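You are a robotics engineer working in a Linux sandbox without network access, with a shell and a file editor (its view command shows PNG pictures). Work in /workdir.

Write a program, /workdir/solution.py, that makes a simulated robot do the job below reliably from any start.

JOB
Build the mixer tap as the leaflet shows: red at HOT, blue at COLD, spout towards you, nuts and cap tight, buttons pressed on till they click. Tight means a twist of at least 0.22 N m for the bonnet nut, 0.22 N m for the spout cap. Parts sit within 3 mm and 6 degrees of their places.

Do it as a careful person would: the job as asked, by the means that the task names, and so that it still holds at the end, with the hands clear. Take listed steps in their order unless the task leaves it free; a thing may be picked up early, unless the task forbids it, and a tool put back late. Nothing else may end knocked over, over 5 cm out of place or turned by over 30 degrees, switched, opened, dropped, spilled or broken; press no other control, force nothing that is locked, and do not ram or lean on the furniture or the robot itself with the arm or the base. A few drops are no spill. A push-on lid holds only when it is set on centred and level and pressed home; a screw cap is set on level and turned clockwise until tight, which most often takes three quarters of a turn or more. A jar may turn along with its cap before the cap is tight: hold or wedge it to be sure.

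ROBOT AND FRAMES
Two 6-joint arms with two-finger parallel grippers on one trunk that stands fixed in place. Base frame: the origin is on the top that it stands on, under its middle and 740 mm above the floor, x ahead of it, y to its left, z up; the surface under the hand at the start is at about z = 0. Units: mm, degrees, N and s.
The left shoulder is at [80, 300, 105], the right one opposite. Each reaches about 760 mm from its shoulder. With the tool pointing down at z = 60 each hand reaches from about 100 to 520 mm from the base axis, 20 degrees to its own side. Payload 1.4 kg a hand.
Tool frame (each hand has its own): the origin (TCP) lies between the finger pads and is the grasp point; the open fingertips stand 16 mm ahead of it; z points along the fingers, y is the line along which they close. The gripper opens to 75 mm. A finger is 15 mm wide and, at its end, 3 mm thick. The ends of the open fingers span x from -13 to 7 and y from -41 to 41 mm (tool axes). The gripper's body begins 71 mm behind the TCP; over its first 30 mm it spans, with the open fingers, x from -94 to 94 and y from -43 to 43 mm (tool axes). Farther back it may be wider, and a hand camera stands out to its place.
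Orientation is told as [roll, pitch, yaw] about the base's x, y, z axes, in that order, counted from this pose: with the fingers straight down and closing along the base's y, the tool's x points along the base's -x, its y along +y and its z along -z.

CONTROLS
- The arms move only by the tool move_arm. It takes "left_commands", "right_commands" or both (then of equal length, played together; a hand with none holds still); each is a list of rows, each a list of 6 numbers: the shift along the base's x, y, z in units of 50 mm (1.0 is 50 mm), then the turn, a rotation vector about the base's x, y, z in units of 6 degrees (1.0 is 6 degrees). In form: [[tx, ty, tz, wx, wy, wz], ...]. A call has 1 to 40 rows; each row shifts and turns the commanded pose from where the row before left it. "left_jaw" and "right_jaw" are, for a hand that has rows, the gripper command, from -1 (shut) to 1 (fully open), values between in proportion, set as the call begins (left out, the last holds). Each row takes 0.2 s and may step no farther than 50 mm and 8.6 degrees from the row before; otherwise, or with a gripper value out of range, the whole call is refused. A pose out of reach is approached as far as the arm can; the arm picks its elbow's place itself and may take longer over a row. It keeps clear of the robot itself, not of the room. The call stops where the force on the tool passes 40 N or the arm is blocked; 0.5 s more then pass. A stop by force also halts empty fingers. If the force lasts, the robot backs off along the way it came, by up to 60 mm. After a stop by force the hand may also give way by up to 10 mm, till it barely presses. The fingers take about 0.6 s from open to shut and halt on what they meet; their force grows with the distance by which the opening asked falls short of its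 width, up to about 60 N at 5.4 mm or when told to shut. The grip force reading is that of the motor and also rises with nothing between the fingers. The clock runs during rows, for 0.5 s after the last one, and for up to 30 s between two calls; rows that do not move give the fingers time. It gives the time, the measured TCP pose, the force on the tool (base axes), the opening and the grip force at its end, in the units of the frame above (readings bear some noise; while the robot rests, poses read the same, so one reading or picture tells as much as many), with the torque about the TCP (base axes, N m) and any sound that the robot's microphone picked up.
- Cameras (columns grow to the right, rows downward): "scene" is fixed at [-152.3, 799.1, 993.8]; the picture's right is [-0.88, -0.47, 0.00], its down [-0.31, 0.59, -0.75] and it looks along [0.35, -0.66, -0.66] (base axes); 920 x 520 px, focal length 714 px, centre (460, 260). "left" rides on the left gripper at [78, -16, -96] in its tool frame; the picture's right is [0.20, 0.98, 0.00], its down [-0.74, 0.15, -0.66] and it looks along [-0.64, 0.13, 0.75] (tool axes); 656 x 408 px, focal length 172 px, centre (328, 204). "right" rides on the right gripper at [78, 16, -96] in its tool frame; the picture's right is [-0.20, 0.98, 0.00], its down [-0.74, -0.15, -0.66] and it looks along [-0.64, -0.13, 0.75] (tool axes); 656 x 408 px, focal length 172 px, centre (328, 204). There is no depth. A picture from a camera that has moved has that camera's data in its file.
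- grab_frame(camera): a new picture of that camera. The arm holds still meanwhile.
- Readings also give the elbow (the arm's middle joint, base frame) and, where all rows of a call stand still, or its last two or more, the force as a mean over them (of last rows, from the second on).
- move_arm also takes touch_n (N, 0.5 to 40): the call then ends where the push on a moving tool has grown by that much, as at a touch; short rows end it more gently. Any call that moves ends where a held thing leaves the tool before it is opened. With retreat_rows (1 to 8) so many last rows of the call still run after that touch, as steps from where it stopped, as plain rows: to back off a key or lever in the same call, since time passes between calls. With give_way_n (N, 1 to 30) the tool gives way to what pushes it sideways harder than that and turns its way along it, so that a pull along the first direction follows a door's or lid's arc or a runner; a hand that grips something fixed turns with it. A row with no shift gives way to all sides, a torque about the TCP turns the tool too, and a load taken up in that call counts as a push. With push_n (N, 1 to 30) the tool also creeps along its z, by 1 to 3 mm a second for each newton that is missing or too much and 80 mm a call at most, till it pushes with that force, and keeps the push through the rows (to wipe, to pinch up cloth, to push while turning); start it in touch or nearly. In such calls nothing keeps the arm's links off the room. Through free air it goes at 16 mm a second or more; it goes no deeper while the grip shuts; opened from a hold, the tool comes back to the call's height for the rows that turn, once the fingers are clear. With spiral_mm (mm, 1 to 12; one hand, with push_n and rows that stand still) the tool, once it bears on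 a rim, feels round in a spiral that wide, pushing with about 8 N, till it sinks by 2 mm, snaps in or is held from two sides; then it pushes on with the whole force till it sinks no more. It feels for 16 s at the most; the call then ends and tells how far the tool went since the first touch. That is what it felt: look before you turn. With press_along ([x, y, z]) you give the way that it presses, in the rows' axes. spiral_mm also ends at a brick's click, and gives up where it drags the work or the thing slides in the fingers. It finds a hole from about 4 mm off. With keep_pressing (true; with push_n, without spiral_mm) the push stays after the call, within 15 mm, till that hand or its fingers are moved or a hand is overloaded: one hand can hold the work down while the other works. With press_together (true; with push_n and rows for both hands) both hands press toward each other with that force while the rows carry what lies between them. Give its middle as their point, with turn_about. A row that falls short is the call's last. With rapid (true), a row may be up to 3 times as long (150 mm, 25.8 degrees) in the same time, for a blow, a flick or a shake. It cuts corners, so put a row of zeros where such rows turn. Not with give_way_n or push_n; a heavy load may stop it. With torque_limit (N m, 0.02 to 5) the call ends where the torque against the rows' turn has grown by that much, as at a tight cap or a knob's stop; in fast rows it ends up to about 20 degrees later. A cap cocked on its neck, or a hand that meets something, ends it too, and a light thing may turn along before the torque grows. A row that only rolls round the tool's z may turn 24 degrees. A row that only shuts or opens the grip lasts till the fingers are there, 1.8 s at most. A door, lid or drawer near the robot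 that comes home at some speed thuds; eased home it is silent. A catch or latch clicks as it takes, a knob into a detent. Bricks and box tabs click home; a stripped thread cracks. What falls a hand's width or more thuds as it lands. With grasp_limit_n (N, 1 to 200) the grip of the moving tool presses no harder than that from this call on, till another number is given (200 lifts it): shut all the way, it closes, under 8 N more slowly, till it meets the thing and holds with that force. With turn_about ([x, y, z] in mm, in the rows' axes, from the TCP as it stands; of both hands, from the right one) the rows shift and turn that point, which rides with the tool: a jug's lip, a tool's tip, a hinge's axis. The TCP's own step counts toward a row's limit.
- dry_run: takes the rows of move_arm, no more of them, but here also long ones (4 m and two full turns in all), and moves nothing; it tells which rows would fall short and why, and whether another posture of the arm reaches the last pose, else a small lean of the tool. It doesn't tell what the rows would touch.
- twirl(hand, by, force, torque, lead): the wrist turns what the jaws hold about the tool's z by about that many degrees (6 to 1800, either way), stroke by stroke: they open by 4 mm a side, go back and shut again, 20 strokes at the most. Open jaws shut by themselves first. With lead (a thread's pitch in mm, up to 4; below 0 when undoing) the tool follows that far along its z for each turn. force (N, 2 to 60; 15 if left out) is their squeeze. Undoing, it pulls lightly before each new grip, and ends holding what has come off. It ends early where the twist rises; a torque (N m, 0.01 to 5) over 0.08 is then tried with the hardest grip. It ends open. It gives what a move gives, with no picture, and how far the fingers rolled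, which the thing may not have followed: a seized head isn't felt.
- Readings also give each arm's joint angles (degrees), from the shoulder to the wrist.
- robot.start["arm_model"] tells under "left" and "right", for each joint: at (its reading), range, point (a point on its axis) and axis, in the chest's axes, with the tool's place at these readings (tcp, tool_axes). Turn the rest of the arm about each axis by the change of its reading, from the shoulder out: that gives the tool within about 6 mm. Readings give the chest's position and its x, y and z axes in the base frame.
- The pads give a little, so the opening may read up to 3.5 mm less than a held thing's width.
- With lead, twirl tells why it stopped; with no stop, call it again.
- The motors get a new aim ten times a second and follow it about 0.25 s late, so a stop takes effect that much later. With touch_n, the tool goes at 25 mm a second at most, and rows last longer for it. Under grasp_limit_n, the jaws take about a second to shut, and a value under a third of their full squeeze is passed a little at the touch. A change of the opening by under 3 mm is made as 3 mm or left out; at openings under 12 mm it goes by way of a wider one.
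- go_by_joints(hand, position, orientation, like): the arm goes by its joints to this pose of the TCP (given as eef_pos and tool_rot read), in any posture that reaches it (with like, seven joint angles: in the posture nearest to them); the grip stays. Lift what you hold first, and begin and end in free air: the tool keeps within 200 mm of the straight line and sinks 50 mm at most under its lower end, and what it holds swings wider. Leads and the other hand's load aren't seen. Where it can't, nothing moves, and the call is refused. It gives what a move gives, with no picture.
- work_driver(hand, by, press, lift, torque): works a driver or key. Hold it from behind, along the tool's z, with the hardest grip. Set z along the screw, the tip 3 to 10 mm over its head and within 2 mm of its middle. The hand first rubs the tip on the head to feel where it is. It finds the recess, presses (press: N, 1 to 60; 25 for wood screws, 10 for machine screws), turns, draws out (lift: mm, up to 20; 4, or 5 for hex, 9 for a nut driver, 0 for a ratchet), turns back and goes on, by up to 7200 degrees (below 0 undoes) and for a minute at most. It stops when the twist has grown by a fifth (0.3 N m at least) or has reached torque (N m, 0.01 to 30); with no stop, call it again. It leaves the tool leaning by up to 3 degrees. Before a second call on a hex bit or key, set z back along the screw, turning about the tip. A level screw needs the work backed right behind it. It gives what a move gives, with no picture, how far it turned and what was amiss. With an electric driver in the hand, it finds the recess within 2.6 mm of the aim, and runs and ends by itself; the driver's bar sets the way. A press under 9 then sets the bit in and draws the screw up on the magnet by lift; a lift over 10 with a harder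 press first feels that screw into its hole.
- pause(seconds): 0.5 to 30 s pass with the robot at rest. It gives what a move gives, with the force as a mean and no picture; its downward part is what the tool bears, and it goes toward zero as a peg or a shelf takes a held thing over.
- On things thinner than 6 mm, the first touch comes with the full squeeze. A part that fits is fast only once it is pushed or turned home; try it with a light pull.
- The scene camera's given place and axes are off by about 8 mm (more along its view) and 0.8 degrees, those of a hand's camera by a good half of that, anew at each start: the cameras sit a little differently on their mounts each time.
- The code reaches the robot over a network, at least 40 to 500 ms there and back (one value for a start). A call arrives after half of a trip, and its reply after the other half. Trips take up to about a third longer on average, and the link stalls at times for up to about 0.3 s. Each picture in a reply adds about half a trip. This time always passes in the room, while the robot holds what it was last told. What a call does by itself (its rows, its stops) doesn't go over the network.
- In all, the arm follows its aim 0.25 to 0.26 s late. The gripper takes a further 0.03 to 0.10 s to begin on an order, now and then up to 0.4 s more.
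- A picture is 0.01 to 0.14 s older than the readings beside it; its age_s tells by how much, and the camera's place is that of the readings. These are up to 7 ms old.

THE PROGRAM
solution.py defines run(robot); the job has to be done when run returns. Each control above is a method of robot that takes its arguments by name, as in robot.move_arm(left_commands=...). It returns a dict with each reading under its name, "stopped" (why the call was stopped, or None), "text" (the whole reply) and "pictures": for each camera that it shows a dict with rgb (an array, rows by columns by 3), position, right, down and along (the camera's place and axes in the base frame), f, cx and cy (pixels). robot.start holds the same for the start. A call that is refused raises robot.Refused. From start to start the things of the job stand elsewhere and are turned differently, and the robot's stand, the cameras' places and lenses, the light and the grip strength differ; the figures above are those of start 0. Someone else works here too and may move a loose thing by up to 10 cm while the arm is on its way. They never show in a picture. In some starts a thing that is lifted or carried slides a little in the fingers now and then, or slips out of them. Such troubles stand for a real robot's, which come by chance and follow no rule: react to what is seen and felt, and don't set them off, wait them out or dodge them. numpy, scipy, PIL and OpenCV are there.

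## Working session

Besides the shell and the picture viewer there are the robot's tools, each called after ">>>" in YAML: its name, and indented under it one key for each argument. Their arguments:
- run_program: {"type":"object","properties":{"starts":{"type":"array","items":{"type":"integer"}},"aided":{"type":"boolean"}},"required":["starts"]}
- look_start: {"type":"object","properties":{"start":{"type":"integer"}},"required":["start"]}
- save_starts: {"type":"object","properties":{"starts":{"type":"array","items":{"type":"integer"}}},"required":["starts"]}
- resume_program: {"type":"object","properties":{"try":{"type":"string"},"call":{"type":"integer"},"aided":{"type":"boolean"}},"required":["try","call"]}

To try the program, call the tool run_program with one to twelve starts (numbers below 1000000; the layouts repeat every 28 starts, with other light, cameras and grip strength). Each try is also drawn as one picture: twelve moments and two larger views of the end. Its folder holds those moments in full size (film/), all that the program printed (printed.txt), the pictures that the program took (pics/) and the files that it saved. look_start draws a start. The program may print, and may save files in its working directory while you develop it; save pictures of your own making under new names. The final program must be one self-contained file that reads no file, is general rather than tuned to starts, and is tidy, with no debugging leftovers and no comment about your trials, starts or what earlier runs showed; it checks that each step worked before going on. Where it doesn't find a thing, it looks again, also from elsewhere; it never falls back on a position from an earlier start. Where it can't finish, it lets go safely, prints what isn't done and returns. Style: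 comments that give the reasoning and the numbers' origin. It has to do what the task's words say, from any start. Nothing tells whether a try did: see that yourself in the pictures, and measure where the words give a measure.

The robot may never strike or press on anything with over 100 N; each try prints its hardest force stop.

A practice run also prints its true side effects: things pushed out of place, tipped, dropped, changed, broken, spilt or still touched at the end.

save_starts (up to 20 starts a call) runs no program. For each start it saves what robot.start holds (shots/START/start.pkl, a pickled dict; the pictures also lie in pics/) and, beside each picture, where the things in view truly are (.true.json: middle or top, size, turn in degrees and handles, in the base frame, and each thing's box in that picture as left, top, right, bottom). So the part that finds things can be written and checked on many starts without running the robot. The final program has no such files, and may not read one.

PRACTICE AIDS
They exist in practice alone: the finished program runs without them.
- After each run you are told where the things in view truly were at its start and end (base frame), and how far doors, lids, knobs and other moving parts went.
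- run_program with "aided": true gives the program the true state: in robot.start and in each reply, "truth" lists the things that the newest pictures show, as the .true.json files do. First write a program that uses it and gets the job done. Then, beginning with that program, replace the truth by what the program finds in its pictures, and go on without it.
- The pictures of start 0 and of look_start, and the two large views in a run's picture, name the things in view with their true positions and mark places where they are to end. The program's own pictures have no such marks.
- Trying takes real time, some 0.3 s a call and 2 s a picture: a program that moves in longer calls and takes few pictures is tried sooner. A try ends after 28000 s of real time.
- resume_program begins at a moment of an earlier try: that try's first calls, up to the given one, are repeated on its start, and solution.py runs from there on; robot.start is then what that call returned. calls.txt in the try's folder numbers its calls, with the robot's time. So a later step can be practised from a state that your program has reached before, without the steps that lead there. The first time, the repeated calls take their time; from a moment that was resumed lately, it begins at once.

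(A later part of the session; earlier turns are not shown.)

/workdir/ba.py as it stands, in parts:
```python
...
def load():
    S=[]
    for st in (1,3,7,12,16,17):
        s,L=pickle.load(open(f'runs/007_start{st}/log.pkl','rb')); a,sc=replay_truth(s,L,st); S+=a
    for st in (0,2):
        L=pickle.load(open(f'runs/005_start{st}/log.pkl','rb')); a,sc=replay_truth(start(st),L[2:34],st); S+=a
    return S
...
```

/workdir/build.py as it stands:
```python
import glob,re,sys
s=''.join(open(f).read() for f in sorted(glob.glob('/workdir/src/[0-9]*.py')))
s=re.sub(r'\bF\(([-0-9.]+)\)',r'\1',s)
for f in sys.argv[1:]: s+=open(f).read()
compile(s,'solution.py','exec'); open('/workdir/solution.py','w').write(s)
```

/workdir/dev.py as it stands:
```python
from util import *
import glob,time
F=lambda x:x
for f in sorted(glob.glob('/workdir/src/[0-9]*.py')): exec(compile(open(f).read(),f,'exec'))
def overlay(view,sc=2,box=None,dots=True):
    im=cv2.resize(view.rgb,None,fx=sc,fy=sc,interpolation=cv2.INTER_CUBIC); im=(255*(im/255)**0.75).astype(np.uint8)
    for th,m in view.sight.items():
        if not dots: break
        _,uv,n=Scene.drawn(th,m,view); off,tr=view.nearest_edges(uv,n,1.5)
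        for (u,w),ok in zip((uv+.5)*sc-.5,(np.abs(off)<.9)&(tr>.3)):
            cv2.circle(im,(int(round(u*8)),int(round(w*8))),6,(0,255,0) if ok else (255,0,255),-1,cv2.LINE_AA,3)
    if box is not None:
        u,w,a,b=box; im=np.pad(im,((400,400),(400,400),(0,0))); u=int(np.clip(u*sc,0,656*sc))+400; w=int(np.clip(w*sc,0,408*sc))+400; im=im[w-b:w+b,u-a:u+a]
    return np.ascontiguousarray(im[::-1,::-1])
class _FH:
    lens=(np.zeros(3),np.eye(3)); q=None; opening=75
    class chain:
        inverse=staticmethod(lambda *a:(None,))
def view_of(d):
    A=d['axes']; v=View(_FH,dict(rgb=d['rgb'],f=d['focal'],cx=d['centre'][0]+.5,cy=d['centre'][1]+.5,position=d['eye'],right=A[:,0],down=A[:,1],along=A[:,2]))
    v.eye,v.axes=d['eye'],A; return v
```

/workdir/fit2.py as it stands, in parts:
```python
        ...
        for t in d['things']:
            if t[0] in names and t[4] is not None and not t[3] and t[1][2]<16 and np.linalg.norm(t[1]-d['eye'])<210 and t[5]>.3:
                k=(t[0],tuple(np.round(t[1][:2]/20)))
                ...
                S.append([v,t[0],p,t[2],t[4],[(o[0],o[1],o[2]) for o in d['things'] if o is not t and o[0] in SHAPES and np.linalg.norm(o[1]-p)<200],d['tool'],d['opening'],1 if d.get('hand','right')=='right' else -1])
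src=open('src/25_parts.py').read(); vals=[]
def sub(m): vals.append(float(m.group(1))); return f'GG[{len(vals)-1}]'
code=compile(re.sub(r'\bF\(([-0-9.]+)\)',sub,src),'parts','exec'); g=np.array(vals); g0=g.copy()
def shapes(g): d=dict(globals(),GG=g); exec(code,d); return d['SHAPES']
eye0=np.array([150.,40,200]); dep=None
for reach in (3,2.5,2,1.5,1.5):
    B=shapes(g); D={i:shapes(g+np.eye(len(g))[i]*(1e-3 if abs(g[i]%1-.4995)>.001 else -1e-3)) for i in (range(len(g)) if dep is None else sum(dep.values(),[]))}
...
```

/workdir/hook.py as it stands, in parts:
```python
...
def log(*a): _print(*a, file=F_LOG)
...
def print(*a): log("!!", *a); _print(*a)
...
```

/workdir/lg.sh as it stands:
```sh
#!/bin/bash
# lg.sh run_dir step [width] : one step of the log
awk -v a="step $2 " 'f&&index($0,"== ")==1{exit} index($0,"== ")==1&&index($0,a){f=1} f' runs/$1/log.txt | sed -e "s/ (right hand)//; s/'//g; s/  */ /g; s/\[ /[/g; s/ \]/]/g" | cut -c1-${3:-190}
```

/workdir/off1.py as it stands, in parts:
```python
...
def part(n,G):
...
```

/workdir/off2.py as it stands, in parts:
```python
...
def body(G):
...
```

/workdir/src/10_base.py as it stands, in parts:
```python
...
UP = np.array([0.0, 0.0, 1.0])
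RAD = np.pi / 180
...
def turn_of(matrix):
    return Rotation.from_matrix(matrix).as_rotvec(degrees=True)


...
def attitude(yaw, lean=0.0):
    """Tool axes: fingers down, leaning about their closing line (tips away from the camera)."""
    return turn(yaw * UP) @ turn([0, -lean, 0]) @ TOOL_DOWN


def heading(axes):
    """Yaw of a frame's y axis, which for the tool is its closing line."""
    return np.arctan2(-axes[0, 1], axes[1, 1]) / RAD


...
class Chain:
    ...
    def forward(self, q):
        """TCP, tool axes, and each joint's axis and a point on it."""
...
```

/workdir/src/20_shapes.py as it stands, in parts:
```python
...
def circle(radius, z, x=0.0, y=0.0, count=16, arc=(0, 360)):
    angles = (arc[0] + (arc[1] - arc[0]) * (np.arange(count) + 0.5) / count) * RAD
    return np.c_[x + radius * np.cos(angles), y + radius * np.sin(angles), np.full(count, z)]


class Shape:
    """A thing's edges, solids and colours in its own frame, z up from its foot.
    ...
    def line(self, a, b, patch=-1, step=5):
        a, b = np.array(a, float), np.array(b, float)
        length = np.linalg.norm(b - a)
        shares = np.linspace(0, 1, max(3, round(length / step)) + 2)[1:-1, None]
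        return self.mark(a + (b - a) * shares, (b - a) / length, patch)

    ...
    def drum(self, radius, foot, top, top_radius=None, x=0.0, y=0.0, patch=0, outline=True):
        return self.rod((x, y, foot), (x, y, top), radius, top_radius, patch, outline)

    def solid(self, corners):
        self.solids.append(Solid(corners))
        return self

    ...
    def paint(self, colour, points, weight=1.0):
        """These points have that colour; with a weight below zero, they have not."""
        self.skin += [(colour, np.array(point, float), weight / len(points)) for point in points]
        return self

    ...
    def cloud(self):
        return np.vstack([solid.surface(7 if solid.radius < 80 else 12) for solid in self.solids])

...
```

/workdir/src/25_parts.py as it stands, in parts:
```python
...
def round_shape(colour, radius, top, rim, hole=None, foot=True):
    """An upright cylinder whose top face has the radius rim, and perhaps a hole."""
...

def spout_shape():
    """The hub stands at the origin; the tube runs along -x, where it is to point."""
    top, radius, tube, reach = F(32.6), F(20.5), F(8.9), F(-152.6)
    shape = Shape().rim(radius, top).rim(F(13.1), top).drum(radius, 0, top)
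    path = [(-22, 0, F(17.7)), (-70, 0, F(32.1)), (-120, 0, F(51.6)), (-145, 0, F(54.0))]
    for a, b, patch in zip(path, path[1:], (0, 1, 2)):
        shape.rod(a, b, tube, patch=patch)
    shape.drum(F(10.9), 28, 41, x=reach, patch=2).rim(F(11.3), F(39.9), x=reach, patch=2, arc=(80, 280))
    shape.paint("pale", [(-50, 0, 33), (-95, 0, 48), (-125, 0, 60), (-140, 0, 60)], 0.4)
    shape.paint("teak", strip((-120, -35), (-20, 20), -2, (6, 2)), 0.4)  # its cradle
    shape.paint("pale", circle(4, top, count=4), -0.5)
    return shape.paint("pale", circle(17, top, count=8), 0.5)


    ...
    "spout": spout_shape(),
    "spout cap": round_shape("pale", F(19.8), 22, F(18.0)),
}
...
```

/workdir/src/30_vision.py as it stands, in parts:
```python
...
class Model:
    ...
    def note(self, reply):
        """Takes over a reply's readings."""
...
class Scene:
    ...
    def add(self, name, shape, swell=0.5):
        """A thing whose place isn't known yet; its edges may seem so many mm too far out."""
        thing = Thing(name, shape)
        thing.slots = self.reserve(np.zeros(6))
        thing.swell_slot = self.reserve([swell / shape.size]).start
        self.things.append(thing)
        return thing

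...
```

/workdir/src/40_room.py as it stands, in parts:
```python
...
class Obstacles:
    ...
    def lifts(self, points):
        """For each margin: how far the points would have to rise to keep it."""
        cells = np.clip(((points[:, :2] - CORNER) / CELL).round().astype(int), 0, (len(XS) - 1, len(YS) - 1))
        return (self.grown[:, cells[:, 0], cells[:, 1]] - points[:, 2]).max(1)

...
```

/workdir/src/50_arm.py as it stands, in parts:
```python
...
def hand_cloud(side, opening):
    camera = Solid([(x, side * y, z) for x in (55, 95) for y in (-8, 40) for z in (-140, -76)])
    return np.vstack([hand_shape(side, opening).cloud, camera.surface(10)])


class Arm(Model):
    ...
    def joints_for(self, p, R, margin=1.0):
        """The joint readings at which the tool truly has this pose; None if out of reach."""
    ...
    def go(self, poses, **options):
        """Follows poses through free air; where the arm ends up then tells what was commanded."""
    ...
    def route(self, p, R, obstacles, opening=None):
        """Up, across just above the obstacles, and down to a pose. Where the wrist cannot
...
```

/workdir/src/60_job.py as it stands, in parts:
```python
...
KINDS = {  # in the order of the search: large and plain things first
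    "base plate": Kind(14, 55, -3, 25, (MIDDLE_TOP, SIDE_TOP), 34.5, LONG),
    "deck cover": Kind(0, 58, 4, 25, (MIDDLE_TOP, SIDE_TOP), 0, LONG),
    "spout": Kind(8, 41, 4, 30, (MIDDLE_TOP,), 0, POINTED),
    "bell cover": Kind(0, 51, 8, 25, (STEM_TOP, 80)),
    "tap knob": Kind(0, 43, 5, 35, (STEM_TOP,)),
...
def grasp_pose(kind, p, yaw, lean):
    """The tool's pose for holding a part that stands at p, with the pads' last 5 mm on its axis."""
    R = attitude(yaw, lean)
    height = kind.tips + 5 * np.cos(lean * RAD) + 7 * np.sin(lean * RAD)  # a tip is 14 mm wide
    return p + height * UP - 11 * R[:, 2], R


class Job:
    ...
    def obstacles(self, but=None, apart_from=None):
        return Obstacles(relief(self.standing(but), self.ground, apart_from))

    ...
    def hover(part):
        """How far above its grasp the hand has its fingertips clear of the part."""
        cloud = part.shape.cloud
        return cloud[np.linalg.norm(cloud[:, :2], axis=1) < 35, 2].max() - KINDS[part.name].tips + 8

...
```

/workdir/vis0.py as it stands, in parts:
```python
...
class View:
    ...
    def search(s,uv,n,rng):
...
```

```bash
cd /workdir && export OMP_NUM_THREADS=1 && python3 - <<'E'
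s=open('src/25_parts.py').read()
s=s.replace('''    shape = Shape().rim(radius, top).rim(F(13.1), top).drum(radius, 0, top)
''','''    shape = Shape().rim(radius, top).rim(F(14.6), top).drum(radius, 0, top).rim(F(20.0), 0)
''')
s=s.replace('''def spout_shape():''','''def cap_shape():
    """Chrome with a tall chamfer; its side mirrors the table and hardly shows."""
    radius, brim, rim, top = F(20.0), F(15.0), F(17.5), F(22.0)
    shape = Shape().rim(rim, top).rim(radius, brim).rim(F(19.5), 0)
    shape.solid(np.vstack([circle(radius, 0), circle(radius, brim), circle(rim, top)]))
    return shape.paint("pale", circle(9, top, count=10), 1.3).paint("pale", circle(29, top), -1)


def spout_shape():''')
s=s.replace('round_shape("pale", F(19.8), 22, F(18.0))','cap_shape()')
open('src/25_parts.py','w').write(s)
f=open('fit2.py').read().replace("<210 and t[5]>.3","<(260 if t[0] in('spout cap','spout') else 210) and t[5]>.2")
open('fit2.py','w').write(f)
E
python3 fit2.py 011_start1,011_start3,011_start12,011_start17,009_start3 1 "spout cap" spout
```

```text
spout cap 48 0.56 20.0>20.17 15.0>14.16 17.5>17.50 22.0>20.38 19.5>19.50
spout 29 0.61 32.6>32.64 20.5>20.42 8.9>8.85 -152.6>-152.38 14.6>14.19 20.0>20.00 17.7>17.40 32.1>31.83 51.6>51.53 54.0>53.71 10.9>11.05 11.3>11.25 39.9>39.74
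```

View /workdir/v/a.png

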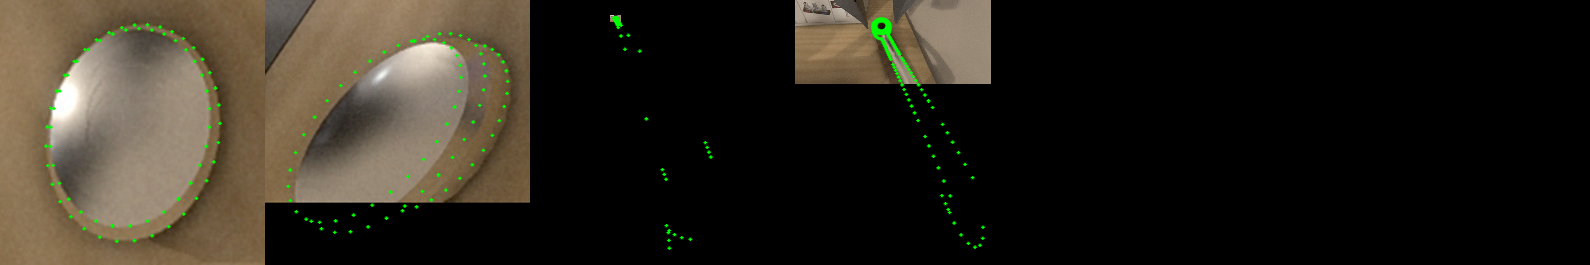

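```bash
cd /workdir && export OMP_NUM_THREADS=1 && sed -i 's/F(17.5), F(20.4)/F(17.0), F(20.0)/' src/25_parts.py && sed -i 's/for reach in (3,2.5,2,1.5,1.5)/for reach in (4,4,3,3,2.5,2,1.5,1.5)/; s/\[:6:3\]:/[:24:(4 if len(names)==1 else 12)]:/' fit2.py && python3 fit2.py 011_start1,011_start3,011_start12,011_start17,009_start3 1 "spout cap"
```

```text
spout cap 48 0.77 20.2>20.39 14.2>13.00 17.0>17.93 20.0>19.09 19.5>19.50
```

View /workdir/v/a.png

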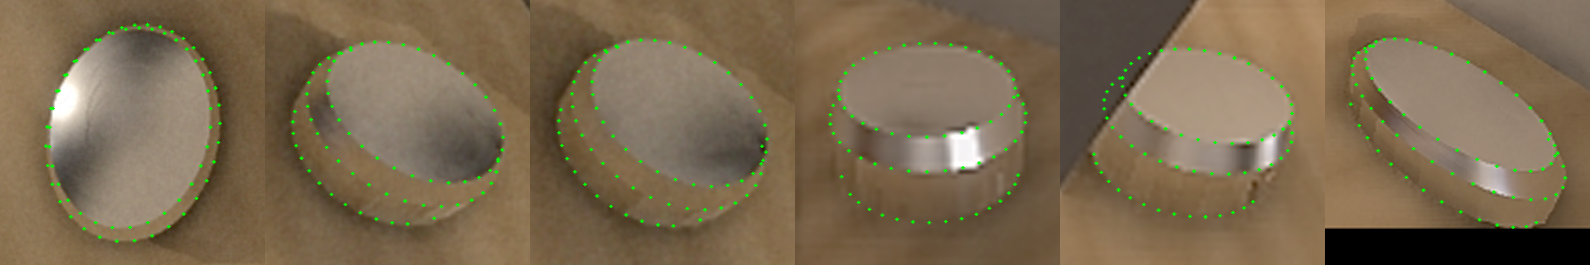

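```bash
cd /workdir && export OMP_NUM_THREADS=1 && sed -i 's/.rim(radius, brim).rim(F(19.5), 0)/.rim(radius, brim).rim(radius, 0)/' src/25_parts.py && cat > st.py <<'E'
from dev import *
def restore(run,k):
    s=pickle.load(open(f'/workdir/runs/{run}/state{k}.pkl','rb'))
    class R: start=s['start']
    j=Job(R); j.ground=s['ground']
    if s['cov'].shape==j.scene.cov.shape: j.scene.cov=s['cov']
    for t,d in zip(j.scene.things,s['things']): t.__dict__.update(d)
    for h,d in zip((j.right,j.left),s['arms']): h.__dict__.update(d); h.note(h.reply)
    return j
E
python3 - <<'E'
from st import *
j=restore('011_start17',13); a=j.right; part=j.parts[13]; kind=KINDS[part.name]
p,R=grasp_pose(kind,part.p+j.hover(part)*UP,60,0)
ob=j.obstacles(); poses=a.route(p,R,ob,42)
print(a.p-j.body.p,heading(a.R),a.q)
for k,(x,A) in enumerate(poses):
    c=a.cloud(50)@A.T+x; print(k+1,x-j.body.p,round(heading(A)),ob.lifts(c),a.joints_for(x,A))
E
grep -n "#469" -B1 -A1 runs/011_start17/log.txt | cut -c1-100; sed -n 465,472p runs/011_start17/calls.txt | cut -c1-300; ./lg.sh 011_start3 15 250 | head -12;  ./lg.sh 011_start12 15 250 | head -12
```

```text
[  1.8 101.  136.1] 45.44641877205763 [39.1 20.1 77.7 77.2 88.6 -4.9]
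1 [  1.8 101.  147.5] 45 [-51.9 -50.5 -19.3 -16.5   0. ] [39.1 20.4 74.6 80.  88.6 -4.9]
2 [  1.8 101.  147.5] 45 [-51.9 -50.5 -19.3 -16.5   0. ] [39.1 20.4 74.6 80.  88.6 -4.9]
3 [-12.6  78.3 146.5] 47 [-30.8 -29.4 -19.3 -16.5  -8. ] [37.9 14.9 82.2 78.5 88.4 -7.9]
4 [-27.1  55.6 135.1] 49 [-54.5 -53.1 -44.3 -34.7 -13.2] [ 36.5   9.5  91.5  75.2  88.3 -11.1]
5 [-41.6  33.  135.1] 51 [-57.5 -56.1 -49.9 -25.9  -0. ] [ 34.9   4.5  97.2  75.1  88.3 -14.6]
6 [-56.   10.3 134.5] 53 [-60.  -58.6 -49.  -26.1 -14.6] [ 33.   -0.4 102.6  75.3  88.3 -18.2]
7 [-70.5 -12.4 105.6] 55 [-46.5 -37.6 -34.3 -22.8 -13.2] [ 30.9  -5.  113.7  69.5  88.4 -22.2]
8 [-85.  -35.   85.9] 56 [-46.4 -38.4 -36.3 -27.  -16.2] [ 28.3  -9.4 122.1  66.1  88.5 -26.6]
9 [-99.4 -57.7  56.9] 58 [-17.9 -16.5 -14.4 -11.6  -7.3] [ 25.2 -13.  131.7  60.5  88.8 -31.5]
10 [-113.9  -80.4   49.9] 60 [-67.1 -65.7 -63.6 -57.8 -12. ] [ 21.3 -17.6 136.8  60.6  89.1 -37.2]
11 [-113.9  -80.4   49.9] 60 [-67.1 -65.7 -63.6 -57.8 -12. ] [ 21.3 -17.6 136.8  60.6  89.1 -37.2]
12 [-113.9  -80.4   36. ] 60 [-53.1 -51.7 -49.6 -43.8   2. ] [ 21.4 -16.5 139.4  56.9  89.1 -37.2]
525-  PLAN right cold button [ 208.2 -270.7   -0. ] [ 9.8  0.  60.   0. ]
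526:  895 #469 r take/travel 14 {'right_jaw': 0.12} tcp [-99.8 -52.4  59.5] F [-1.4 -1.1  0.3] w 42.
527-!! Trouble: the right hand was stopped on its way: stopped in row 11 (right hand): the force on 
465 887.4 s move_arm
466 889.2 s move_arm
467 891.9 s move_arm
468 892.1 s grab_frame
469 895.1 s move_arm
470 897.5 s move_arm
471 897.7 s grab_frame
472 899.3 s move_arm
== bearing ring 0.0 step 15 call 554 real 1470s
 PLAN right bearing ring [222.4 -312.4 0.] [24.6 0. -75. 30.]
 1066 #555 r take/travel 21 {right_jaw: 0.68} tcp [-98. -125.6 30.8] F [0.5 0.1 0.5] w 62.7 g 0.0
 LOOK 196 mount/take bearing ring sup 0.93 at [-98.9 -124.6 0.] tilt [0. 0.] hd 0.0 sw 0.02 {spout cap: 0.19}
!! Trouble: the spout cap is not where it was.
 1069 #557 r seek/travel 12 {right_jaw: 1.0} tcp [-182.8 -198.7 143.9] F [0.3 0.2 -1.3] w 74.8 g 0.1
 LOOK 197 do/seek bearing ring sup 0.98 at [-98.9 -124.6 0.] tilt [0. 0.] hd 0.0 sw 0.02 
 1073 #559 r seek/travel 14 {right_jaw: 1.0} tcp [-185.1 -199.9 144.9] F [0.6 1.1 -0.8] w 74.8 g 0.1
 LOOK 198 do/seek bearing ring sup 0.99 at [-98.9 -124.6 0.] tilt [0. 0.] hd 0.0 sw 0.02 {bearing ring: 0.0}
 CAND [spout cap] 0 2 [(1.29, 0.68, [136.0, -389.0]), (0.84, 0.25, [477.0, -222.0]), (0.87, 0.22, [469.0, -134.0])]
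 PLAN right bearing ring [222.4 -312.4 0.] [24.6 0. -75. 30.]
 1076 #561 r take/travel 17 {right_jaw: 0.68} tcp [-176.4 -189.7 98.2] F [0.1 -0.1 -0.3] w 62.7 g 0.1 right hand out of reach, approached as far as the arm can: row 4 (row 4: the arm would meet the robots body; short by 7.0 mm and 4.0 degrees)
== bearing ring 0.0 step 15 call 630 real 1550s
 PLAN right bearing ring [194.8 -350.2 -0.] [45.2 0. -45. 30.]
 1052 #631 r take/travel 18 {right_jaw: 0.68} tcp [-117.8 -160.5 32.3] F [-0.2 0.4 1.4] w 62.7 g 0.2
 LOOK 221 mount/take bearing ring sup 0.92 at [-117.2 -159.6 -0.] tilt [0. 0.] hd -0.0 sw -0.04 {deck cover: 0.23, bonnet nut: 0.11}
 1053 #633 r mount/take 4 tcp [-118.2 -160.4 19.4] F [-0.3 0.3 0.6] w 62.7 g 0.0
 LOOK 222 mount/take bearing ring sup 0.92 at [-117.2 -159.6 -0.] tilt [0. 0.] hd -0.1 sw -0.04 {deck cover: 0.19, bonnet nut: 0.28, bell cover: 0.31, spout cap: 0.25}
!! Trouble: the spout cap is not where it was.
 1058 #635 r seek/travel 18 {right_jaw: 1.0} tcp [-60.3 -225.5 144.4] F [0.3 0.2 -1.] w 74.9 g 0.1
 LOOK 223 do/seek bearing ring sup 0.97 at [-117.2 -159.6 -0.] tilt [0. 0.] hd -0.1 sw -0.04 
!! Trouble: a wall is in the right hands way.
 1060 #637 r seek/travel 7 {right_jaw: 1.0} tcp [-60.4 -225.4 144.6] F [0. -0.9 0.3] w 74.9 g 0.0
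 LOOK 224 do/seek bearing ring sup 0.94 at [-117.2 -159.6 -0.] tilt [0. 0.] hd -0.0 sw -0.03 
```

```bash
cd /workdir && ./lg.sh 011_start12 14 330 | grep -v settle | cut -c1-330 | awk '{ if ($0 ~ /feel_in/) print; else print substr($0,1,150)}' | head -48; ./lg.sh 011_start1 5 150 | grep -v settle | head -22
```

```text
== diverter 0.0 step 14 call 566 real 1350s
 PLAN right diverter [248.7 191.1 6.3] [23.7 20. 60. 30.]
 936 #567 r take/travel 25 {right_jaw: -0.33} tcp [-68.9 379.8 55.5] F [1.3 2.9 0.5] w 25.3 g 0.2
 LOOK 198 mount/take diverter sup 0.53 at [-68.5 382.3 6.3] tilt [0. 0.] hd -1.6 sw -0.19 
 940 #571 r mount/take 4 tcp [-69.9 377.6 40.4] F [0.7 3.4 0.4] w 25.3 g 0.0
 LOOK 199 mount/take diverter sup 0.49 at [-68.5 382.3 6.3] tilt [0. 0.] hd -1.5 sw -0.19 
 942 #573 r mount/take 5 {grasp_limit_n: 40, right_jaw: -1.0} tcp [-69.6 379.2 41.1] F [0.5 -0.2 0.1] w 13.8 g 35.1
 944 #574 r mount/take 4 tcp [-66.5 379.9 60.3] F [-1. -3.9 -0.7] w 13.8 g 34.5 foot [-64.3 384.2 26.4]
 LOOK 200 mount/take diverter sup 0.85 at [-63.5 384. 26.9] tilt [-0.9 -2.1] hd -1.9 sw -0.20 inhand [6.7 -0.4 33.4] -18.6 
 949 #576 r insert/travel 21 tcp [-3.2 -1.8 152.1] F [0.3 0.9 -0.1] w 13.8 g 35.0 foot [0.7 0.1 118.3]
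 LOOK 201 insert/align diverter sup 0.78 at [2.9 -0.1 117.4] tilt [2.2 1.6] hd -31.7 sw -0.20 inhand [5.6 -0.4 35.4] -21.3 
 LOOK 202 insert/align diverter sup 0.81 at [0. 1.5 112.] tilt [0.4 0.1] hd -31.2 sw -0.20 inhand [5.6 -0.4 35.7] -21.8 
 LOOK 203 insert/align diverter sup 0.73 at [0.2 -1. 111.8] tilt [0.1 0.1] hd -31.7 sw -0.20 inhand [5.4 -0.5 36.] -22.0 
 959 #586 r insert/touch 6 {touch_n: 8} tcp [-7.7 -4.5 143.8] F [0.3 -0.6 -1.] w 13.8 g 34.4 foot [-0.1 -0.6 108.4] stopped in row 4: TOUCH
 LOOK 204 mount/insert diverter sup 0.73 at [-0.2 -0.7 108.5] tilt [-0.1 0.1] hd -31.6 sw -0.21 inhand [5.4 -0.5 36.1] -22.1 
 960 #588 r mount/insert 4 tcp [-5.5 -2.8 147.7] F [-1.4 0. -0.7] w 13.8 g 34.9 foot [2.3 1.3 112.3]
 LOOK 205 insert/align diverter sup 0.77 at [2.8 0.6 112.] tilt [-0.3 0.1] hd -31.6 sw -0.21 inhand [5.3 -0.5 36.2] -22.3 
 LOOK 206 insert/align diverter sup 0.77 at [-0.9 1.2 111.8] tilt [0.2 -0.3] hd -31.4 sw -0.21 inhand [5.3 -0.5 36.3] -22.3 
 LOOK 207 insert/align diverter sup 0.73 at [0.4 -0.2 112.5] tilt [0.1 -0.2] hd -31.6 sw -0.21 inhand [5.3 -0.5 36.3] -22.4 
 968 #596 r insert/touch 6 {touch_n: 8} tcp [-9.4 -4.6 143.5] F [-1.1 0. 0.4] w 13.8 g 34.8 foot [-1.5 -0.2 107.9] stopped in row 5: TOUCH
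 LOOK 208 mount/insert diverter sup 0.67 at [-1.2 -0.9 108.2] tilt [0. -0.1] hd -31.6 sw -0.21 inhand [5.3 -0.5 36.4] -22.5 
 985 #598 r insert/feel_in 3 {push_n: 10, spiral_mm: 3, press_along: [0, 0, -1]} tcp [-9.2 -7.5 142.2] F [-0.2 0.8 9.8] w 13.8 g 35.6 foot [-0. -2.3 107.] the right tool went since the first touch: [0.2, -0.5, -0.7]
 LOOK 209 mount/insert diverter sup 0.73 at [0.7 -0.3 107.1] tilt [0.9 0.1] hd -31.5 sw -0.21 inhand [5.2 -0.5 37.3] -26.0 
 987 #600 r mount/insert 4 tcp [-13.7 -8.9 144.4] F [1. -0.2 0.2] w 13.8 g 35.0 foot [-4.5 -3.9 108.3]
 LOOK 210 insert/align diverter sup 0.91 at [-6.1 -5.5 107.8] tilt [2.6 1.6] hd -31.9 sw -0.21 inhand [6.4 -0.5 36.3] -27.0 
 LOOK 211 insert/align diverter sup 0.82 at [-5.3 -4.1 110.7] tilt [1.3 0.9] hd -31.6 sw -0.20 inhand [6.8 -0.5 35.7] -27.2 
 LOOK 212 insert/align diverter sup 0.81 at [-2. -0.8 111.1] tilt [0.4 0.1] hd -31.4 sw -0.20 inhand [7.1 -0.5 35.4] -27.3 
 997 #610 r insert/touch 6 {touch_n: 8} tcp [-8.8 -4.9 142.7] F [-1. -0.5 -0.8] w 13.8 g 35.0 foot [0.1 0. 108.1] stopped in row 5: TOUCH
 LOOK 213 mount/insert diverter sup 0.75 at [0.2 0.1 108.] tilt [-0.4 -0.1] hd -31.2 sw -0.20 inhand [7.1 -0.5 35.3] -27.3 
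 1014 #612 r insert/feel_in 3 {push_n: 10, spiral_mm: 3, press_along: [0, 0, -1]} tcp [-8.8 -6.9 141.1] F [1. 1.8 6.7] w 13.8 g 35.3 foot [1.7 -0.9 107.1] the right tool went since the first touch: [0.3, -0.3, -0.6]
 LOOK 214 mount/insert diverter sup 0.62 at [2. 0.9 107.5] tilt [0.3 -0.1] hd -30.7 sw -0.20 inhand [7.5 -0.6 35.8] -31.6 
 1016 #614 r mount/insert 4 tcp [-16.5 -11.1 143.3] F [1.4 1.2 2.] w 13.8 g 35.0 foot [-6.4 -5.6 108.7]
 LOOK 215 insert/align diverter sup 0.71 at [-8.9 -7.9 108.8] tilt [2.3 1.6] hd -31.7 sw -0.20 inhand [9.4 -0.5 33.7] -32.8 
 LOOK 216 insert/align diverter sup 0.78 at [-9. -5.8 109.8] tilt [2.5 1.4] hd -31.8 sw -0.20 inhand [10.2 -0.5 32.8] -33.2 
 LOOK 217 insert/align diverter sup 0.78 at [-3.9 -1.2 110.4] tilt [1. 0.5] hd -31.3 sw -0.20 inhand [10.4 -0.5 32.5] -33.3 
 1025 #624 r insert/touch 6 {touch_n: 8} tcp [-6.2 -3.2 140.8] F [-0.2 -0.2 -1.] w 13.8 g 35.7 foot [2.1 1.4 108.] stopped in row 4: TOUCH
 LOOK 218 mount/insert diverter sup 0.76 at [1.9 1.4 108.3] tilt [-0.5 -0.] hd -31.2 sw -0.20 inhand [10.5 -0.5 32.4] -33.5 
 1044 #626 r insert/feel_in 3 {push_n: 10, spiral_mm: 3, press_along: [0, 0, -1]} tcp [-6.5 -5.2 126.1] F [0.2 0.4 6.2] w 13.8 g 35.4 foot [3. 0.4 93.8] the right tool went since the first touch: [-0.1, -0.4, -0.1]
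 LOOK 219 mount/insert diverter sup 0.8 at [3.2 2.2 94.5] tilt [-2.9 -1.9] hd -30.3 sw -0.20 inhand [10.5 -0.5 32.5] -33.5 
 1046 #628 r mount/let_go 4 {right_jaw: -0.33} tcp [-7.7 -1.5 127.] F [-2.5 0.7 6.8] w 24.6 g 0.1
 1047 #629 r mount/withdraw 3 tcp [-17. -7. 127.8] F [-0.9 -0.3 -1.9] w 24.8 g 0.0
 LOOK 220 do/mount diverter sup 0.72 at [-0.2 0.9 80.5] tilt [0.4 0.6] hd -30.3 sw -0.21 
== cold cartridge -100.0 step 5 call 200 real 372s
 PLAN right cold cartridge [309.1 216.6 5.7] [24.7 30. 60. 0.]
 342 #201 r take/travel 19 {right_jaw: -0.15} tcp [-17.2 397.2 93.] F [1.2 2.9 -0.4] w 32.0 g 0.1
 LOOK 78 mount/take cold cartridge sup 0.62 at [-13.7 403.8 5.7] tilt [0. 0.] hd 0.4 sw 0.19 
 345 #204 r mount/take 6 tcp [-17.5 397.9 58.1] F [0.1 3.3 0.4] w 32.0 g 0.1
 LOOK 79 mount/take cold cartridge sup 0.53 at [-13.8 403.8 5.7] tilt [0. 0.] hd 0.4 sw 0.20 
 351 #208 r mount/take 5 {grasp_limit_n: 40, right_jaw: -1.0} tcp [-16.3 400. 61.1] F [0.6 2.4 5.7] w 8.6 g 41.7
 353 #209 r mount/take 4 tcp [-16.3 400.3 77.3] F [-0.4 -1.8 -1.5] w 8.6 g 41.8 foot [-13.5 405.5 26.1]
 LOOK 80 mount/take cold cartridge sup 0.46 at [-14.1 404.1 26.] tilt [-1. -1.9] hd 0.6 sw 0.20 inhand [23. -0.3 47.4] -29.1 
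 359 #211 r insert/travel 25 tcp [-3.8 -100.2 135.4] F [1.1 -0.2 0.9] w 8.6 g 42.1 foot [-0.9 -100.4 82.8]
 LOOK 81 insert/align cold cartridge sup 0.52 at [0.9 -100.5 83.3] tilt [-0. -0.1] hd -60.4 sw 0.20 inhand [23.1 -0.3 47.5] -29.3 {hot cartridge: 0.29
 LOOK 82 insert/align cold cartridge sup 0.51 at [-0. -99.7 77.1] tilt [-0.2 -0.2] hd -59.6 sw 0.20 inhand [23. -0.4 47.5] -29.1 
 365 #216 r insert/touch 6 {touch_n: 8} tcp [-2.9 -99.8 120.6] F [0.6 0. 0.8] w 8.6 g 42.0 foot [0.2 -100.1 67.9]
 LOOK 83 mount/insert cold cartridge sup 0.56 at [0.6 -99.7 68.2] tilt [-0.3 -0.2] hd -59.6 sw 0.20 inhand [23. -0.4 47.5] -29.0 
 368 #218 r insert/touch 8 {touch_n: 12} tcp [-2.9 -99.2 104.4] F [-3.4 0. 2.6] w 8.6 g 41.6 foot [1.1 -99.3 51.8] stopped in row 7: TOUCH
 LOOK 84 mount/insert cold cartridge sup 0.5 at [1.3 -99.7 52.1] tilt [-1.2 -0.2] hd -59.6 sw 0.20 inhand [23. -0.4 47.5] -29.0 {base plate: 0.27}
!! Trouble: the cold cartridge sticks on its post.
 373 #220 r set_down/travel 19 tcp [-84.9 187. 66.8] F [-0.7 -0.5 -0.1] w 8.6 g 41.5 foot [-82.3 186.8 14.]
 LOOK 85 recover/set_down cold cartridge sup 0.55 at [-83.5 187.9 12.9] tilt [0.7 -0.3] hd -59.1 sw 0.19 inhand [22.9 -0.4 47.6] -29.0 {base plate: 0.
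 375 #222 r set_down/touch 6 {touch_n: 6} tcp [-85.9 185.1 56.4] F [-0.5 -1.9 0.4] w 8.6 g 41.8 foot [-82.9 184.6 3.6] stopped in row 4: TOUCH
 377 #223 r set_down/let_go 4 {right_jaw: -0.47} tcp [-85.7 185.6 56.7] F [-0.3 -0.9 0.3] w 19.9 g 0.1
 379 #224 r set_down/withdraw 6 tcp [-85.5 184.8 87.4] F [-0.8 -0.3 -0.9] w 19.9 g 0.0
```

```bash
cd /workdir && cat > slides.py <<'E'
import re,sys,numpy as np
for run in sys.argv[1:]:
    last=None
    for l in open(f'runs/{run}/log.txt'):
        m=re.search(r'LOOK (\d+) (\S+) (.*?) sup (\S+) .*inhand \[(.*?)\] (\S+)',l)
        if 'let_go' in l: last=None
        if m:
            v=np.r_[np.array(m[5].split(),float),float(m[6])]
            if last and last[0]==m[3] and (np.abs(v-last[1])>(0.8,.8,.8,1.5)).any(): print(run,m[1],m[2],m[3],'sup',last[2],m[4],last[1],(v-last[1]).round(1))
            last=(m[3],v,m[4])
E
python3 slides.py 011_start1 011_start3 011_start12 011_start17 009_start3 | grep -v "diverter\|cartridge"
```

```text
011_start1 128 mount/insert bonnet nut sup 0.72 0.72 [ 2.  -0.2 17.4 -0.6] [ 0.8  0.  -2.1 -2. ]
011_start1 160 insert/align tap knob sup 0.71 0.63 [  4.4  -0.3  21.4 -29.9] [ 1.5 -0.1 -0.9  0. ]
011_start1 164 mount/insert tap knob sup 0.63 0.49 [  6.   -0.4  20.4 -29.9] [-1.  -0.1  0.9 -0.1]
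011_start3 24 mount/insert base plate sup 0.72 0.68 [-2.3 -0.3 14.2 -9.2] [ 0.5  0.  -1.5  0. ]
011_start3 107 mount/insert bonnet nut sup 0.66 0.67 [-0.4 -0.3 16.8  0.3] [ 0.5  0.  -1.1  2.9]
011_start12 26 mount/insert base plate sup 0.81 0.7 [-1.1 -0.4 11.5 -9.9] [ 0.4 -0.1 -0.8  0.9]
011_start12 100 mount/insert bonnet nut sup 0.71 0.76 [ 1.  -0.3 17.6  0.1] [ 0.5  0.  -0.5  3.5]
011_start12 156 insert/align tap knob sup 0.21 0.64 [  5.6   0.   21.9 -29.9] [ 4.1 -0.3  2.3 -0.3]
011_start12 170 insert/align tap knob sup 0.75 0.6 [-0.9 -0.2 18.1  0.1] [0.9 0.  2.4 1.7]
011_start17 150 mount/insert tap knob sup 0.68 0.73 [  4.5  -0.4  20.  -34.7] [ 2.8  0.1 -3.1 -0.8]
011_start17 155 relay/set_down tap knob sup 0.68 0.77 [ 1.1  0.3 21.4 -9.5] [ 1.2  0.1 -0.6  0.6]
011_start17 204 insert/align spout sup 0.83 0.47 [ 0.5 -0.2 19.   0.6] [ 1.1  0.  -1.   0.7]Traceback (most recent call last):
  File "/workdir/slides.py", line 8, in <module>
    v=np.r_[np.array(m[5].split(),float),float(m[6])]
                                         ~~~~~^^^^^^
ValueError: could not convert string to float: "{'diverter':"
```

```bash
cd /workdir && export OMP_NUM_THREADS=1 && cat > ex6.py <<'E'

import pickle
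def run(robot):
    j=Job(robot); a=j.right; rng=np.random.default_rng(0); out=[]
    a.go(a.line(np.array([260.,-300,150]),attitude(0,0),30))
    p0,R0=a.read
    while len(out)<500:
        r,b,z=rng.uniform(80,210),rng.uniform(-70,90),rng.uniform(18,170)
        p=np.array([60+r*np.cos(b*RAD),-300+r*np.sin(b*RAD),z]); yaw=b+rng.uniform(-115,115); lean=rng.choice([0,0,0,15,30])
        R=attitude(yaw,lean); q=a.joints_for(p,R,2)
        if q is None: continue
        # turn far out, then come in
        pm=np.array([60+260*np.cos(b*RAD),-300+260*np.sin(b*RAD),min(z,120)])
        rows=[np.r_[(pm-p0)/50,turn_of(attitude(b,0)@R0.T)/6].tolist(),np.r_[0,0,0,turn_of(R@attitude(b,0).T)/6].tolist(),np.r_[(p-pm)/50,0,0,0].tolist()]
        try: t=robot.dry_run(right_commands=rows)['text']
        except Exception as e: t='EXC '+str(e)
        out.append((p,R,q,yaw-b,lean,t))
    pickle.dump(out,open('dry.pkl','wb')); print([o[-1][:300] for o in out[:4]]); print(a.reply.keys())
E
python3 build.py ex6.py
```

```text
(no output)
```

>>> run_program:
  starts: [0]

```text
start 0: the program ran to its end; ended at 150 s after 501 calls; force stops 0; side effects: none; picture: runs/012_start0/film.png
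truly, at the start (base frame, mm): base plate middle [346.0, 127.0, 17.0], turned 0.0 degrees; deck cover middle [319.0, 34.0, 8.0], turned -2.0 degrees; valve seat middle [247.0, -67.0, 5.0], turned -112.0 degrees; bell cover middle [436.0, -212.0, 17.0], turned -94.0 degrees; tap knob middle [406.0, 213.0, 12.0], turned -86.0 degrees; bearing ring middle [179.0, -267.0, 4.0], turned -93.0 degrees; valve seat middle [207.0, -111.0, 5.0], turned -82.0 degrees; cold cartridge middle [275.0, 231.0, 39.0], turned -77.0 degrees; bell cover middle [428.0, -311.0, 17.0], turned -74.0 degrees; tap knob middle [492.0, 201.0, 12.0], turned -78.0 degrees; bearing ring middle [243.0, -336.0, 4.0], turned -85.0 degrees; diverter middle [226.0, 219.0, 21.0], turned -77.0 degrees; spout middle [482.0, -395.0, 40.0], turned -89.0 degrees; bonnet nut middle [426.0, -40.0, 7.0], turned -89.0 degrees; hot button middle [175.0, -201.0, 6.0], turned -121.0 degrees; bonnet nut middle [411.0, -146.0, 7.0], turned -92.0 degrees
truly, at the end (base frame, mm): base plate middle [346.0, 127.0, 17.0], turned 0.0 degrees; deck cover middle [319.0, 34.0, 8.0], turned -2.0 degrees; valve seat middle [247.0, -67.0, 5.0], turned -112.0 degrees; bell cover middle [436.0, -212.0, 17.0], turned -94.0 degrees; tap knob middle [406.0, 213.0, 12.0], turned -86.0 degrees; bearing ring middle [179.0, -267.0, 4.0], turned -93.0 degrees; valve seat middle [207.0, -111.0, 5.0], turned -82.0 degrees; cold cartridge middle [275.0, 231.0, 39.0], turned -77.0 degrees; bell cover middle [428.0, -311.0, 17.0], turned -74.0 degrees; tap knob middle [492.0, 201.0, 12.0], turned -78.0 degrees; bearing ring middle [243.0, -336.0, 4.0], turned -85.0 degrees; diverter middle [226.0, 219.0, 21.0], turned -77.0 degrees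; spout middle [482.0, -395.0, 40.0], turned -89.0 degrees; bonnet nut middle [426.0, -40.0, 7.0], turned -89.0 degrees; hot button middle [175.0, -201.0, 6.0], turned -121.0 degrees; bonnet nut middle [411.0, -146.0, 7.0], turned -92.0 degrees
['every row is in reach', 'every row is in reach', 'every row is in reach', 'every row is in reach']
dict_keys(['stopped', 'text', 't', 'left_eef_pos', 'left_tool_rot', 'left_contact_force', 'left_mean force', 'left_ft_torque', 'left_gripper_width', 'left_finger_force', 'left_joint angles', 'left_elbow', 'right_eef_pos', 'right_tool_rot', 'right_contact_force', 'right_mean force', 'right_ft_torque', 'right_gripper_width', 'right_finger_force', 'right_joint angles', 'right_elbow', "right joints allow a turn about the tool's z of", 'chest position', 'chest axes', 'pictures'])
```

```bash
cd /workdir && export OMP_NUM_THREADS=1 && python3 - <<'E'
from st import *
import collections,re
D=pickle.load(open('runs/012_start0/dry.pkl','rb'))
print(collections.Counter(re.sub(r'[-0-9.]+','N',d[-1])[:130] for d in D).most_common(6))
j=restore('011_start17',13); a=j.right
bad=np.array(['every row' not in d[-1] for d in D]); print(bad.sum())
cl=hand_cloud(1,75)
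def seg(P,A,B):
    t=np.clip((P-A)@(B-A)/((B-A)@(B-A)),0,1); return np.linalg.norm(P-A-t[:,None]*(B-A),axis=1)
F=[]
for p,R,q,dy,lean,t in D:
    P=cl@R.T+p; _,_,ax,pts=a.chain.forward(q)
    F.append((np.linalg.norm(P[:,:2]-(60,-300),axis=1).min(),seg(P,pts[1],pts[2]).min(),seg(P,np.array([60,-300,0.]),np.array([60,-300,110.])).min(),np.linalg.norm(p[:2]-(60,-300)),p[2],dy,lean,q[1],q[2]))
F=np.array(F); print(a.chain.points)
for k in range(3): print(k,'bad max',np.sort(F[bad,k])[-6:],'good min',np.sort(F[~bad,k])[:6])
for i in np.flatnonzero(bad)[np.argsort(-F[bad,0])][:14]: print(F[i],D[i][-1][:110])
E
```

```text
[('every row is in reach', 371), ("right hand would fall short: row N (row N: the arm would meet the robot's body; short by N mm and N degrees; no clear posture reac", 110), ("right hand would fall short: row N, N (row N: the arm would meet the robot's body; short by N mm and N degrees; no clear posture r", 9), ("right hand would fall short: row N, N (row N: the arm would meet the robot's body; short by N mm and N degrees; another posture of", 4), ("right hand would fall short: row N, N, N (row N: the arm would meet the robot's body; short by N mm and N degrees; no clear postur", 4), ("right hand would fall short: row N (row N: the arm would meet the robot's body; short by N mm and N degrees; another posture of th", 1)]
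129
[[  60.1 -300.1   64.2]
 [  80.1 -300.   105.1]
 [ 191.1 -299.6  344.7]
 [ 441.9 -298.6  371.3]
 [ 481.9 -298.5  297.6]
 [ 442.7 -298.3  262. ]]
0 bad max [ 66.7  87.2  97.1 119.5 137.2 137.6] good min [0.7 1.  2.  2.2 2.5 3. ]
1 bad max [ 69.   69.2  81.7 101.5 121.  135.9] good min [13.8 19.7 22.4 22.6 22.7 26.2]
2 bad max [ 92.3  97.1 119.1 119.5 137.6 157. ] good min [34.4 49.2 49.3 50.2 51.3 51.8]
[137.6 121.  137.6 200.6  20.2  83.6   0.   -8.5 137. ] right hand would fall short: row 1, 2, 3 (row 1: the arm would meet the robot's body; short by 24.0 mm and 6.0
[137.2 135.9 157.  198.6 139.9 -86.9  15.  -16.1 113.7] right hand would fall short: row 2 (row 2: the arm would meet the robot's body; short by 0.0 mm and 5.0 degree
[119.5 101.5 119.5 177.4  26.2  64.9   0.  -11.5 138. ] right hand would fall short: row 1, 2, 3 (row 1: the arm would meet the robot's body; short by 8.0 mm and 2.0 
[ 97.1  81.7  97.1 172.4  35.5  52.7  15.  -22.9 142.2] right hand would fall short: row 2, 3 (row 2: the arm would meet the robot's body; short by 0.0 mm and 28.0 de
[ 87.2  69.   87.2 154.9  24.9 109.5   0.  -25.5 147.3] right hand would fall short: row 2, 3 (row 2: the arm would meet the robot's body; short by 0.0 mm and 98.0 de
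[ 66.7  53.3  66.7 132.8  24.5  74.2  15.  -31.4 148.9] right hand would fall short: row 2, 3 (row 2: the arm would meet the robot's body; short by 0.0 mm and 36.0 de
[ 66.3  69.2 119.1 169.3 133.   21.7   0.  -13.4 114.6] right hand would fall short: row 2, 3 (row 2: the arm would meet the robot's body; short by 0.0 mm and 4.0 deg
[ 62.   44.4  63.2 129.7  70.1 -72.1  30.  -33.7 140.8] right hand would fall short: row 3 (row 3: the arm would meet the robot's body; short by 4.0 mm and 0.0 degree
[ 60.9  41.2  60.9 126.3  52.4  63.8  15.  -35.7 144.3] right hand would fall short: row 3 (row 3: the arm would meet the robot's body; short by 13.0 mm and 0.0 degre
[ 59.3  48.3  67.2  97.6  97.9 -43.6   0.  -31.8 133.6] right hand would fall short: row 3 (row 3: the arm would meet the robot's body; short by 4.0 mm and 0.0 degree
[ 58.6  40.   58.6 124.2  31.  107.9   0.  -34.2 149.9] right hand would fall short: row 2, 3 (row 2: the arm would meet the robot's body; short by 0.0 mm and 64.0 de
[ 58.2  43.7  58.2 118.1  24.9  71.2   0.  -27.7 148.4] right hand would fall short: row 3 (row 3: the arm would meet the robot's body; short by 13.0 mm and 0.0 degre
[ 57.3  47.7  63.9 117.2  83.8  71.2   0.  -30.6 136.2] right hand would fall short: row 2, 3 (row 2: the arm would meet the robot's body; short by 0.0 mm and 49.0 de
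[ 57.3  42.3  57.3 119.   22.3 -86.4   0.  -30.2 150.2] right hand would fall short: row 3 (row 3: the arm would meet the robot's body; short by 13.0 mm and 0.0 degre
```

```bash
cd /workdir && export OMP_NUM_THREADS=1 && python3 - <<'E'
from st import *
import collections,re
D=pickle.load(open('runs/012_start0/dry.pkl','rb'))
D=[d for d in D if 'every row' in d[-1] or 'short: row 3 (' in d[-1]]
j=restore('011_start17',13); a=j.right
bad=np.array(['every row' not in d[-1] for d in D]); print(bad.sum(),len(D))
cl=hand_cloud(1,75)
def seg(P,A,B):
    t=np.clip((P-A)@(B-A)/((B-A)@(B-A)),0,1); return np.linalg.norm(P-A-t[:,None]*(B-A),axis=1)
F=[]
for p,R,q,dy,lean,t in D:
    P=cl@R.T+p; _,_,ax,pts=a.chain.forward(q)
    d=seg(P,pts[1],pts[2]); e=seg(P,np.array([60,-300,0.]),np.array([60,-300,105.]))
    F.append((d.min(),e.min(),np.linalg.norm(p[:2]-(60,-300)),p[2],dy,lean,q[1],q[2],*cl[d.argmin()],*cl[e.argmin()]))
F=np.array(F)
best=[]
for t0 in range(0,70,2):
    for t1 in range(30,90,2):
        rej=(F[:,0]<t0)|(F[:,1]<t1); best.append(((bad&~rej).sum(),(~bad&rej).sum(),t0,t1))
for n in (0,1,2,4,8): print(min([b for b in best if b[0]<=n],key=lambda b:b[1]))
for i in np.flatnonzero(bad)[np.argsort(-F[bad,1])][:12]: print(F[i].round(),D[i][-1][83:120])
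print(np.sort(F[bad,2])[-8:])
E
```

```text
110 481
(np.int64(0), np.int64(51), 0, 74)
(np.int64(1), np.int64(33), 16, 68)
(np.int64(2), np.int64(24), 16, 66)
(np.int64(4), np.int64(23), 16, 64)
(np.int64(7), np.int64(19), 0, 62)
[ 54.  72. 122.  92. 115.  15. -32. 134. -37.  45. -26. -37.  45. -26.] rt by 4.0 mm and 0.0 degrees; no clea
[ 16.  68.  98.  97.  16.   0. -30. 133.  95.  26. -76.  95.  26. -76.] rt by 9.0 mm and 0.0 degrees; no clea
[ 48.  68.  98.  98. -44.   0. -32. 134.   7. -44. -13.   7. -44. -13.] rt by 4.0 mm and 0.0 degrees; no clea
[ 48.  66. 109. 102.  56.  15. -40. 135.   7.  49. -25.   7.  53. -36.] rt by 5.0 mm and 0.0 degrees; no clea
[ 46.  65.  90. 105. -38.   0. -33. 133.   7. -42.  -1.   7. -42.  -1.] rt by 5.0 mm and 0.0 degrees; no clea
[ 44.  64. 130.  70. -72.  30. -34. 141.   6. -61. -55.   6. -61. -55.] rt by 4.0 mm and 0.0 degrees; no clea
[ 44.  64. 103. 119.  67.   0. -33. 129.   7.  40.   7.   7.  40.   7.] rt by 9.0 mm and 0.0 degrees; no clea
[ 41.  61. 126.  52.  64.  15. -36. 144.   7.  63. -59.   7.  63. -59.] rt by 13.0 mm and 0.0 degrees; no cle
[ 12.  60.  99.  89.  28.   0. -30. 135.  95.  40. -76.  87.  40. -76.] rt by 6.0 mm and 0.0 degrees; no clea
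[ 41.  60. 107.  94. -72.   0. -33. 135.   7. -50. -25.   6. -56. -40.] rt by 11.0 mm and 0.0 degrees; no cle
[  43.   60.  193.   80.    2.   30.  -37.  142.   95.    2. -108.   95.    2. -114.] rt by 15.0 mm and 0.0 degrees; no cle
[ 40.  59. 111.  75. 101.  15. -37. 139. -17.  54. -42. -20.  55. -45.] rt by 16.0 mm and 0.0 degrees; no cle
[148.3 149.6 150.2 158.  160.2 160.2 168.7 193.5]
```

```bash
cd /workdir && export OMP_NUM_THREADS=1 && cat > ex6.py <<'E'

import pickle
def run(robot):
    j=Job(robot); a=j.right; rng=np.random.default_rng(1); out=[]
    a.go(a.line(np.array([260.,-300,100]),attitude(0,0),30))
    p0,R0=a.read
    while len(out)<1500:
        r,b,z=rng.uniform(70,175),rng.uniform(-30,30),(rng.uniform(17,45) if rng.random()<.5 else rng.uniform(45,170))
        p=np.array([60+r*np.cos(b*RAD),-300+r*np.sin(b*RAD),z]); yaw=b+rng.uniform(-117,117); lean=rng.choice([0,0,0,10,-10,-20,20])
        R=attitude(yaw,lean); q=a.joints_for(p,R,1)
        if q is None: continue
        pm=np.array([60+260*np.cos(b*RAD),-300+260*np.sin(b*RAD),min(z,100)])
        rows=[np.r_[(pm-p0)/50,turn_of(attitude(b,0)@R0.T)/6].tolist(),np.r_[0,0,0,turn_of(R@attitude(b,0).T)/6].tolist(),np.r_[(p-pm)/50,0,0,0].tolist()]
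        try: t=robot.dry_run(right_commands=rows)['text']
        except Exception as e: t='EXC '+str(e)
        out.append((p,R,q,yaw-b,lean,t))
    pickle.dump(out,open('dry.pkl','wb'))
E
python3 build.py ex6.py; python3 - <<'E'
from dev import *
L=[]
for s in range(28):
    seen=set()
    for f in glob.glob(f'shots/{s}/pics/*.true.json'):
        for t in json.load(open(f))['things']: seen.add((t['name'],tuple(t['centre'])))
    for n,p in seen:
        for b in (-300,300):
            r=np.hypot(p[0]-60,p[1]-b)
            if r<135: L.append((round(r),s,n,p[:2]))
print(sorted(L))
E
```

```text
[(96, 14, 'bearing ring', (156.0, -300.0)), (100, 20, 'hot cartridge', (141.0, 241.0)), (103, 25, 'hot cartridge', (138.0, 232.0)), (104, 6, 'hot cartridge', (129.0, 222.0)), (111, 18, 'bearing ring', (162.0, -256.0)), (113, 2, 'bearing ring', (173.0, -290.0)), (115, 5, 'bearing ring', (160.0, -243.0)), (115, 12, 'bearing ring', (171.0, -269.0)), (115, 23, 'bearing ring', (170.0, -332.0)), (119, 15, 'hot cartridge', (162.0, 239.0)), (119, 25, 'bearing ring', (172.0, -261.0)), (120, 21, 'bearing ring', (163.0, -238.0)), (120, 27, 'bearing ring', (173.0, -261.0)), (121, 16, 'bearing ring', (175.0, -337.0)), (121, 23, 'bearing ring', (173.0, -257.0)), (122, 3, 'bearing ring', (158.0, -227.0)), (123, 0, 'bearing ring', (179.0, -267.0)), (124, 6, 'bearing ring', (160.0, -226.0)), (125, 19, 'bearing ring', (173.0, -247.0)), (125, 22, 'hot cartridge', (167.0, 236.0)), (125, 24, 'bearing ring', (163.0, -230.0)), (126, 22, 'bearing ring', (180.0, -340.0)), (130, 10, 'bearing ring', (167.0, -227.0)), (133, 1, 'bearing ring', (179.0, -360.0)), (134, 27, 'bearing ring', (191.0, -328.0))]
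```

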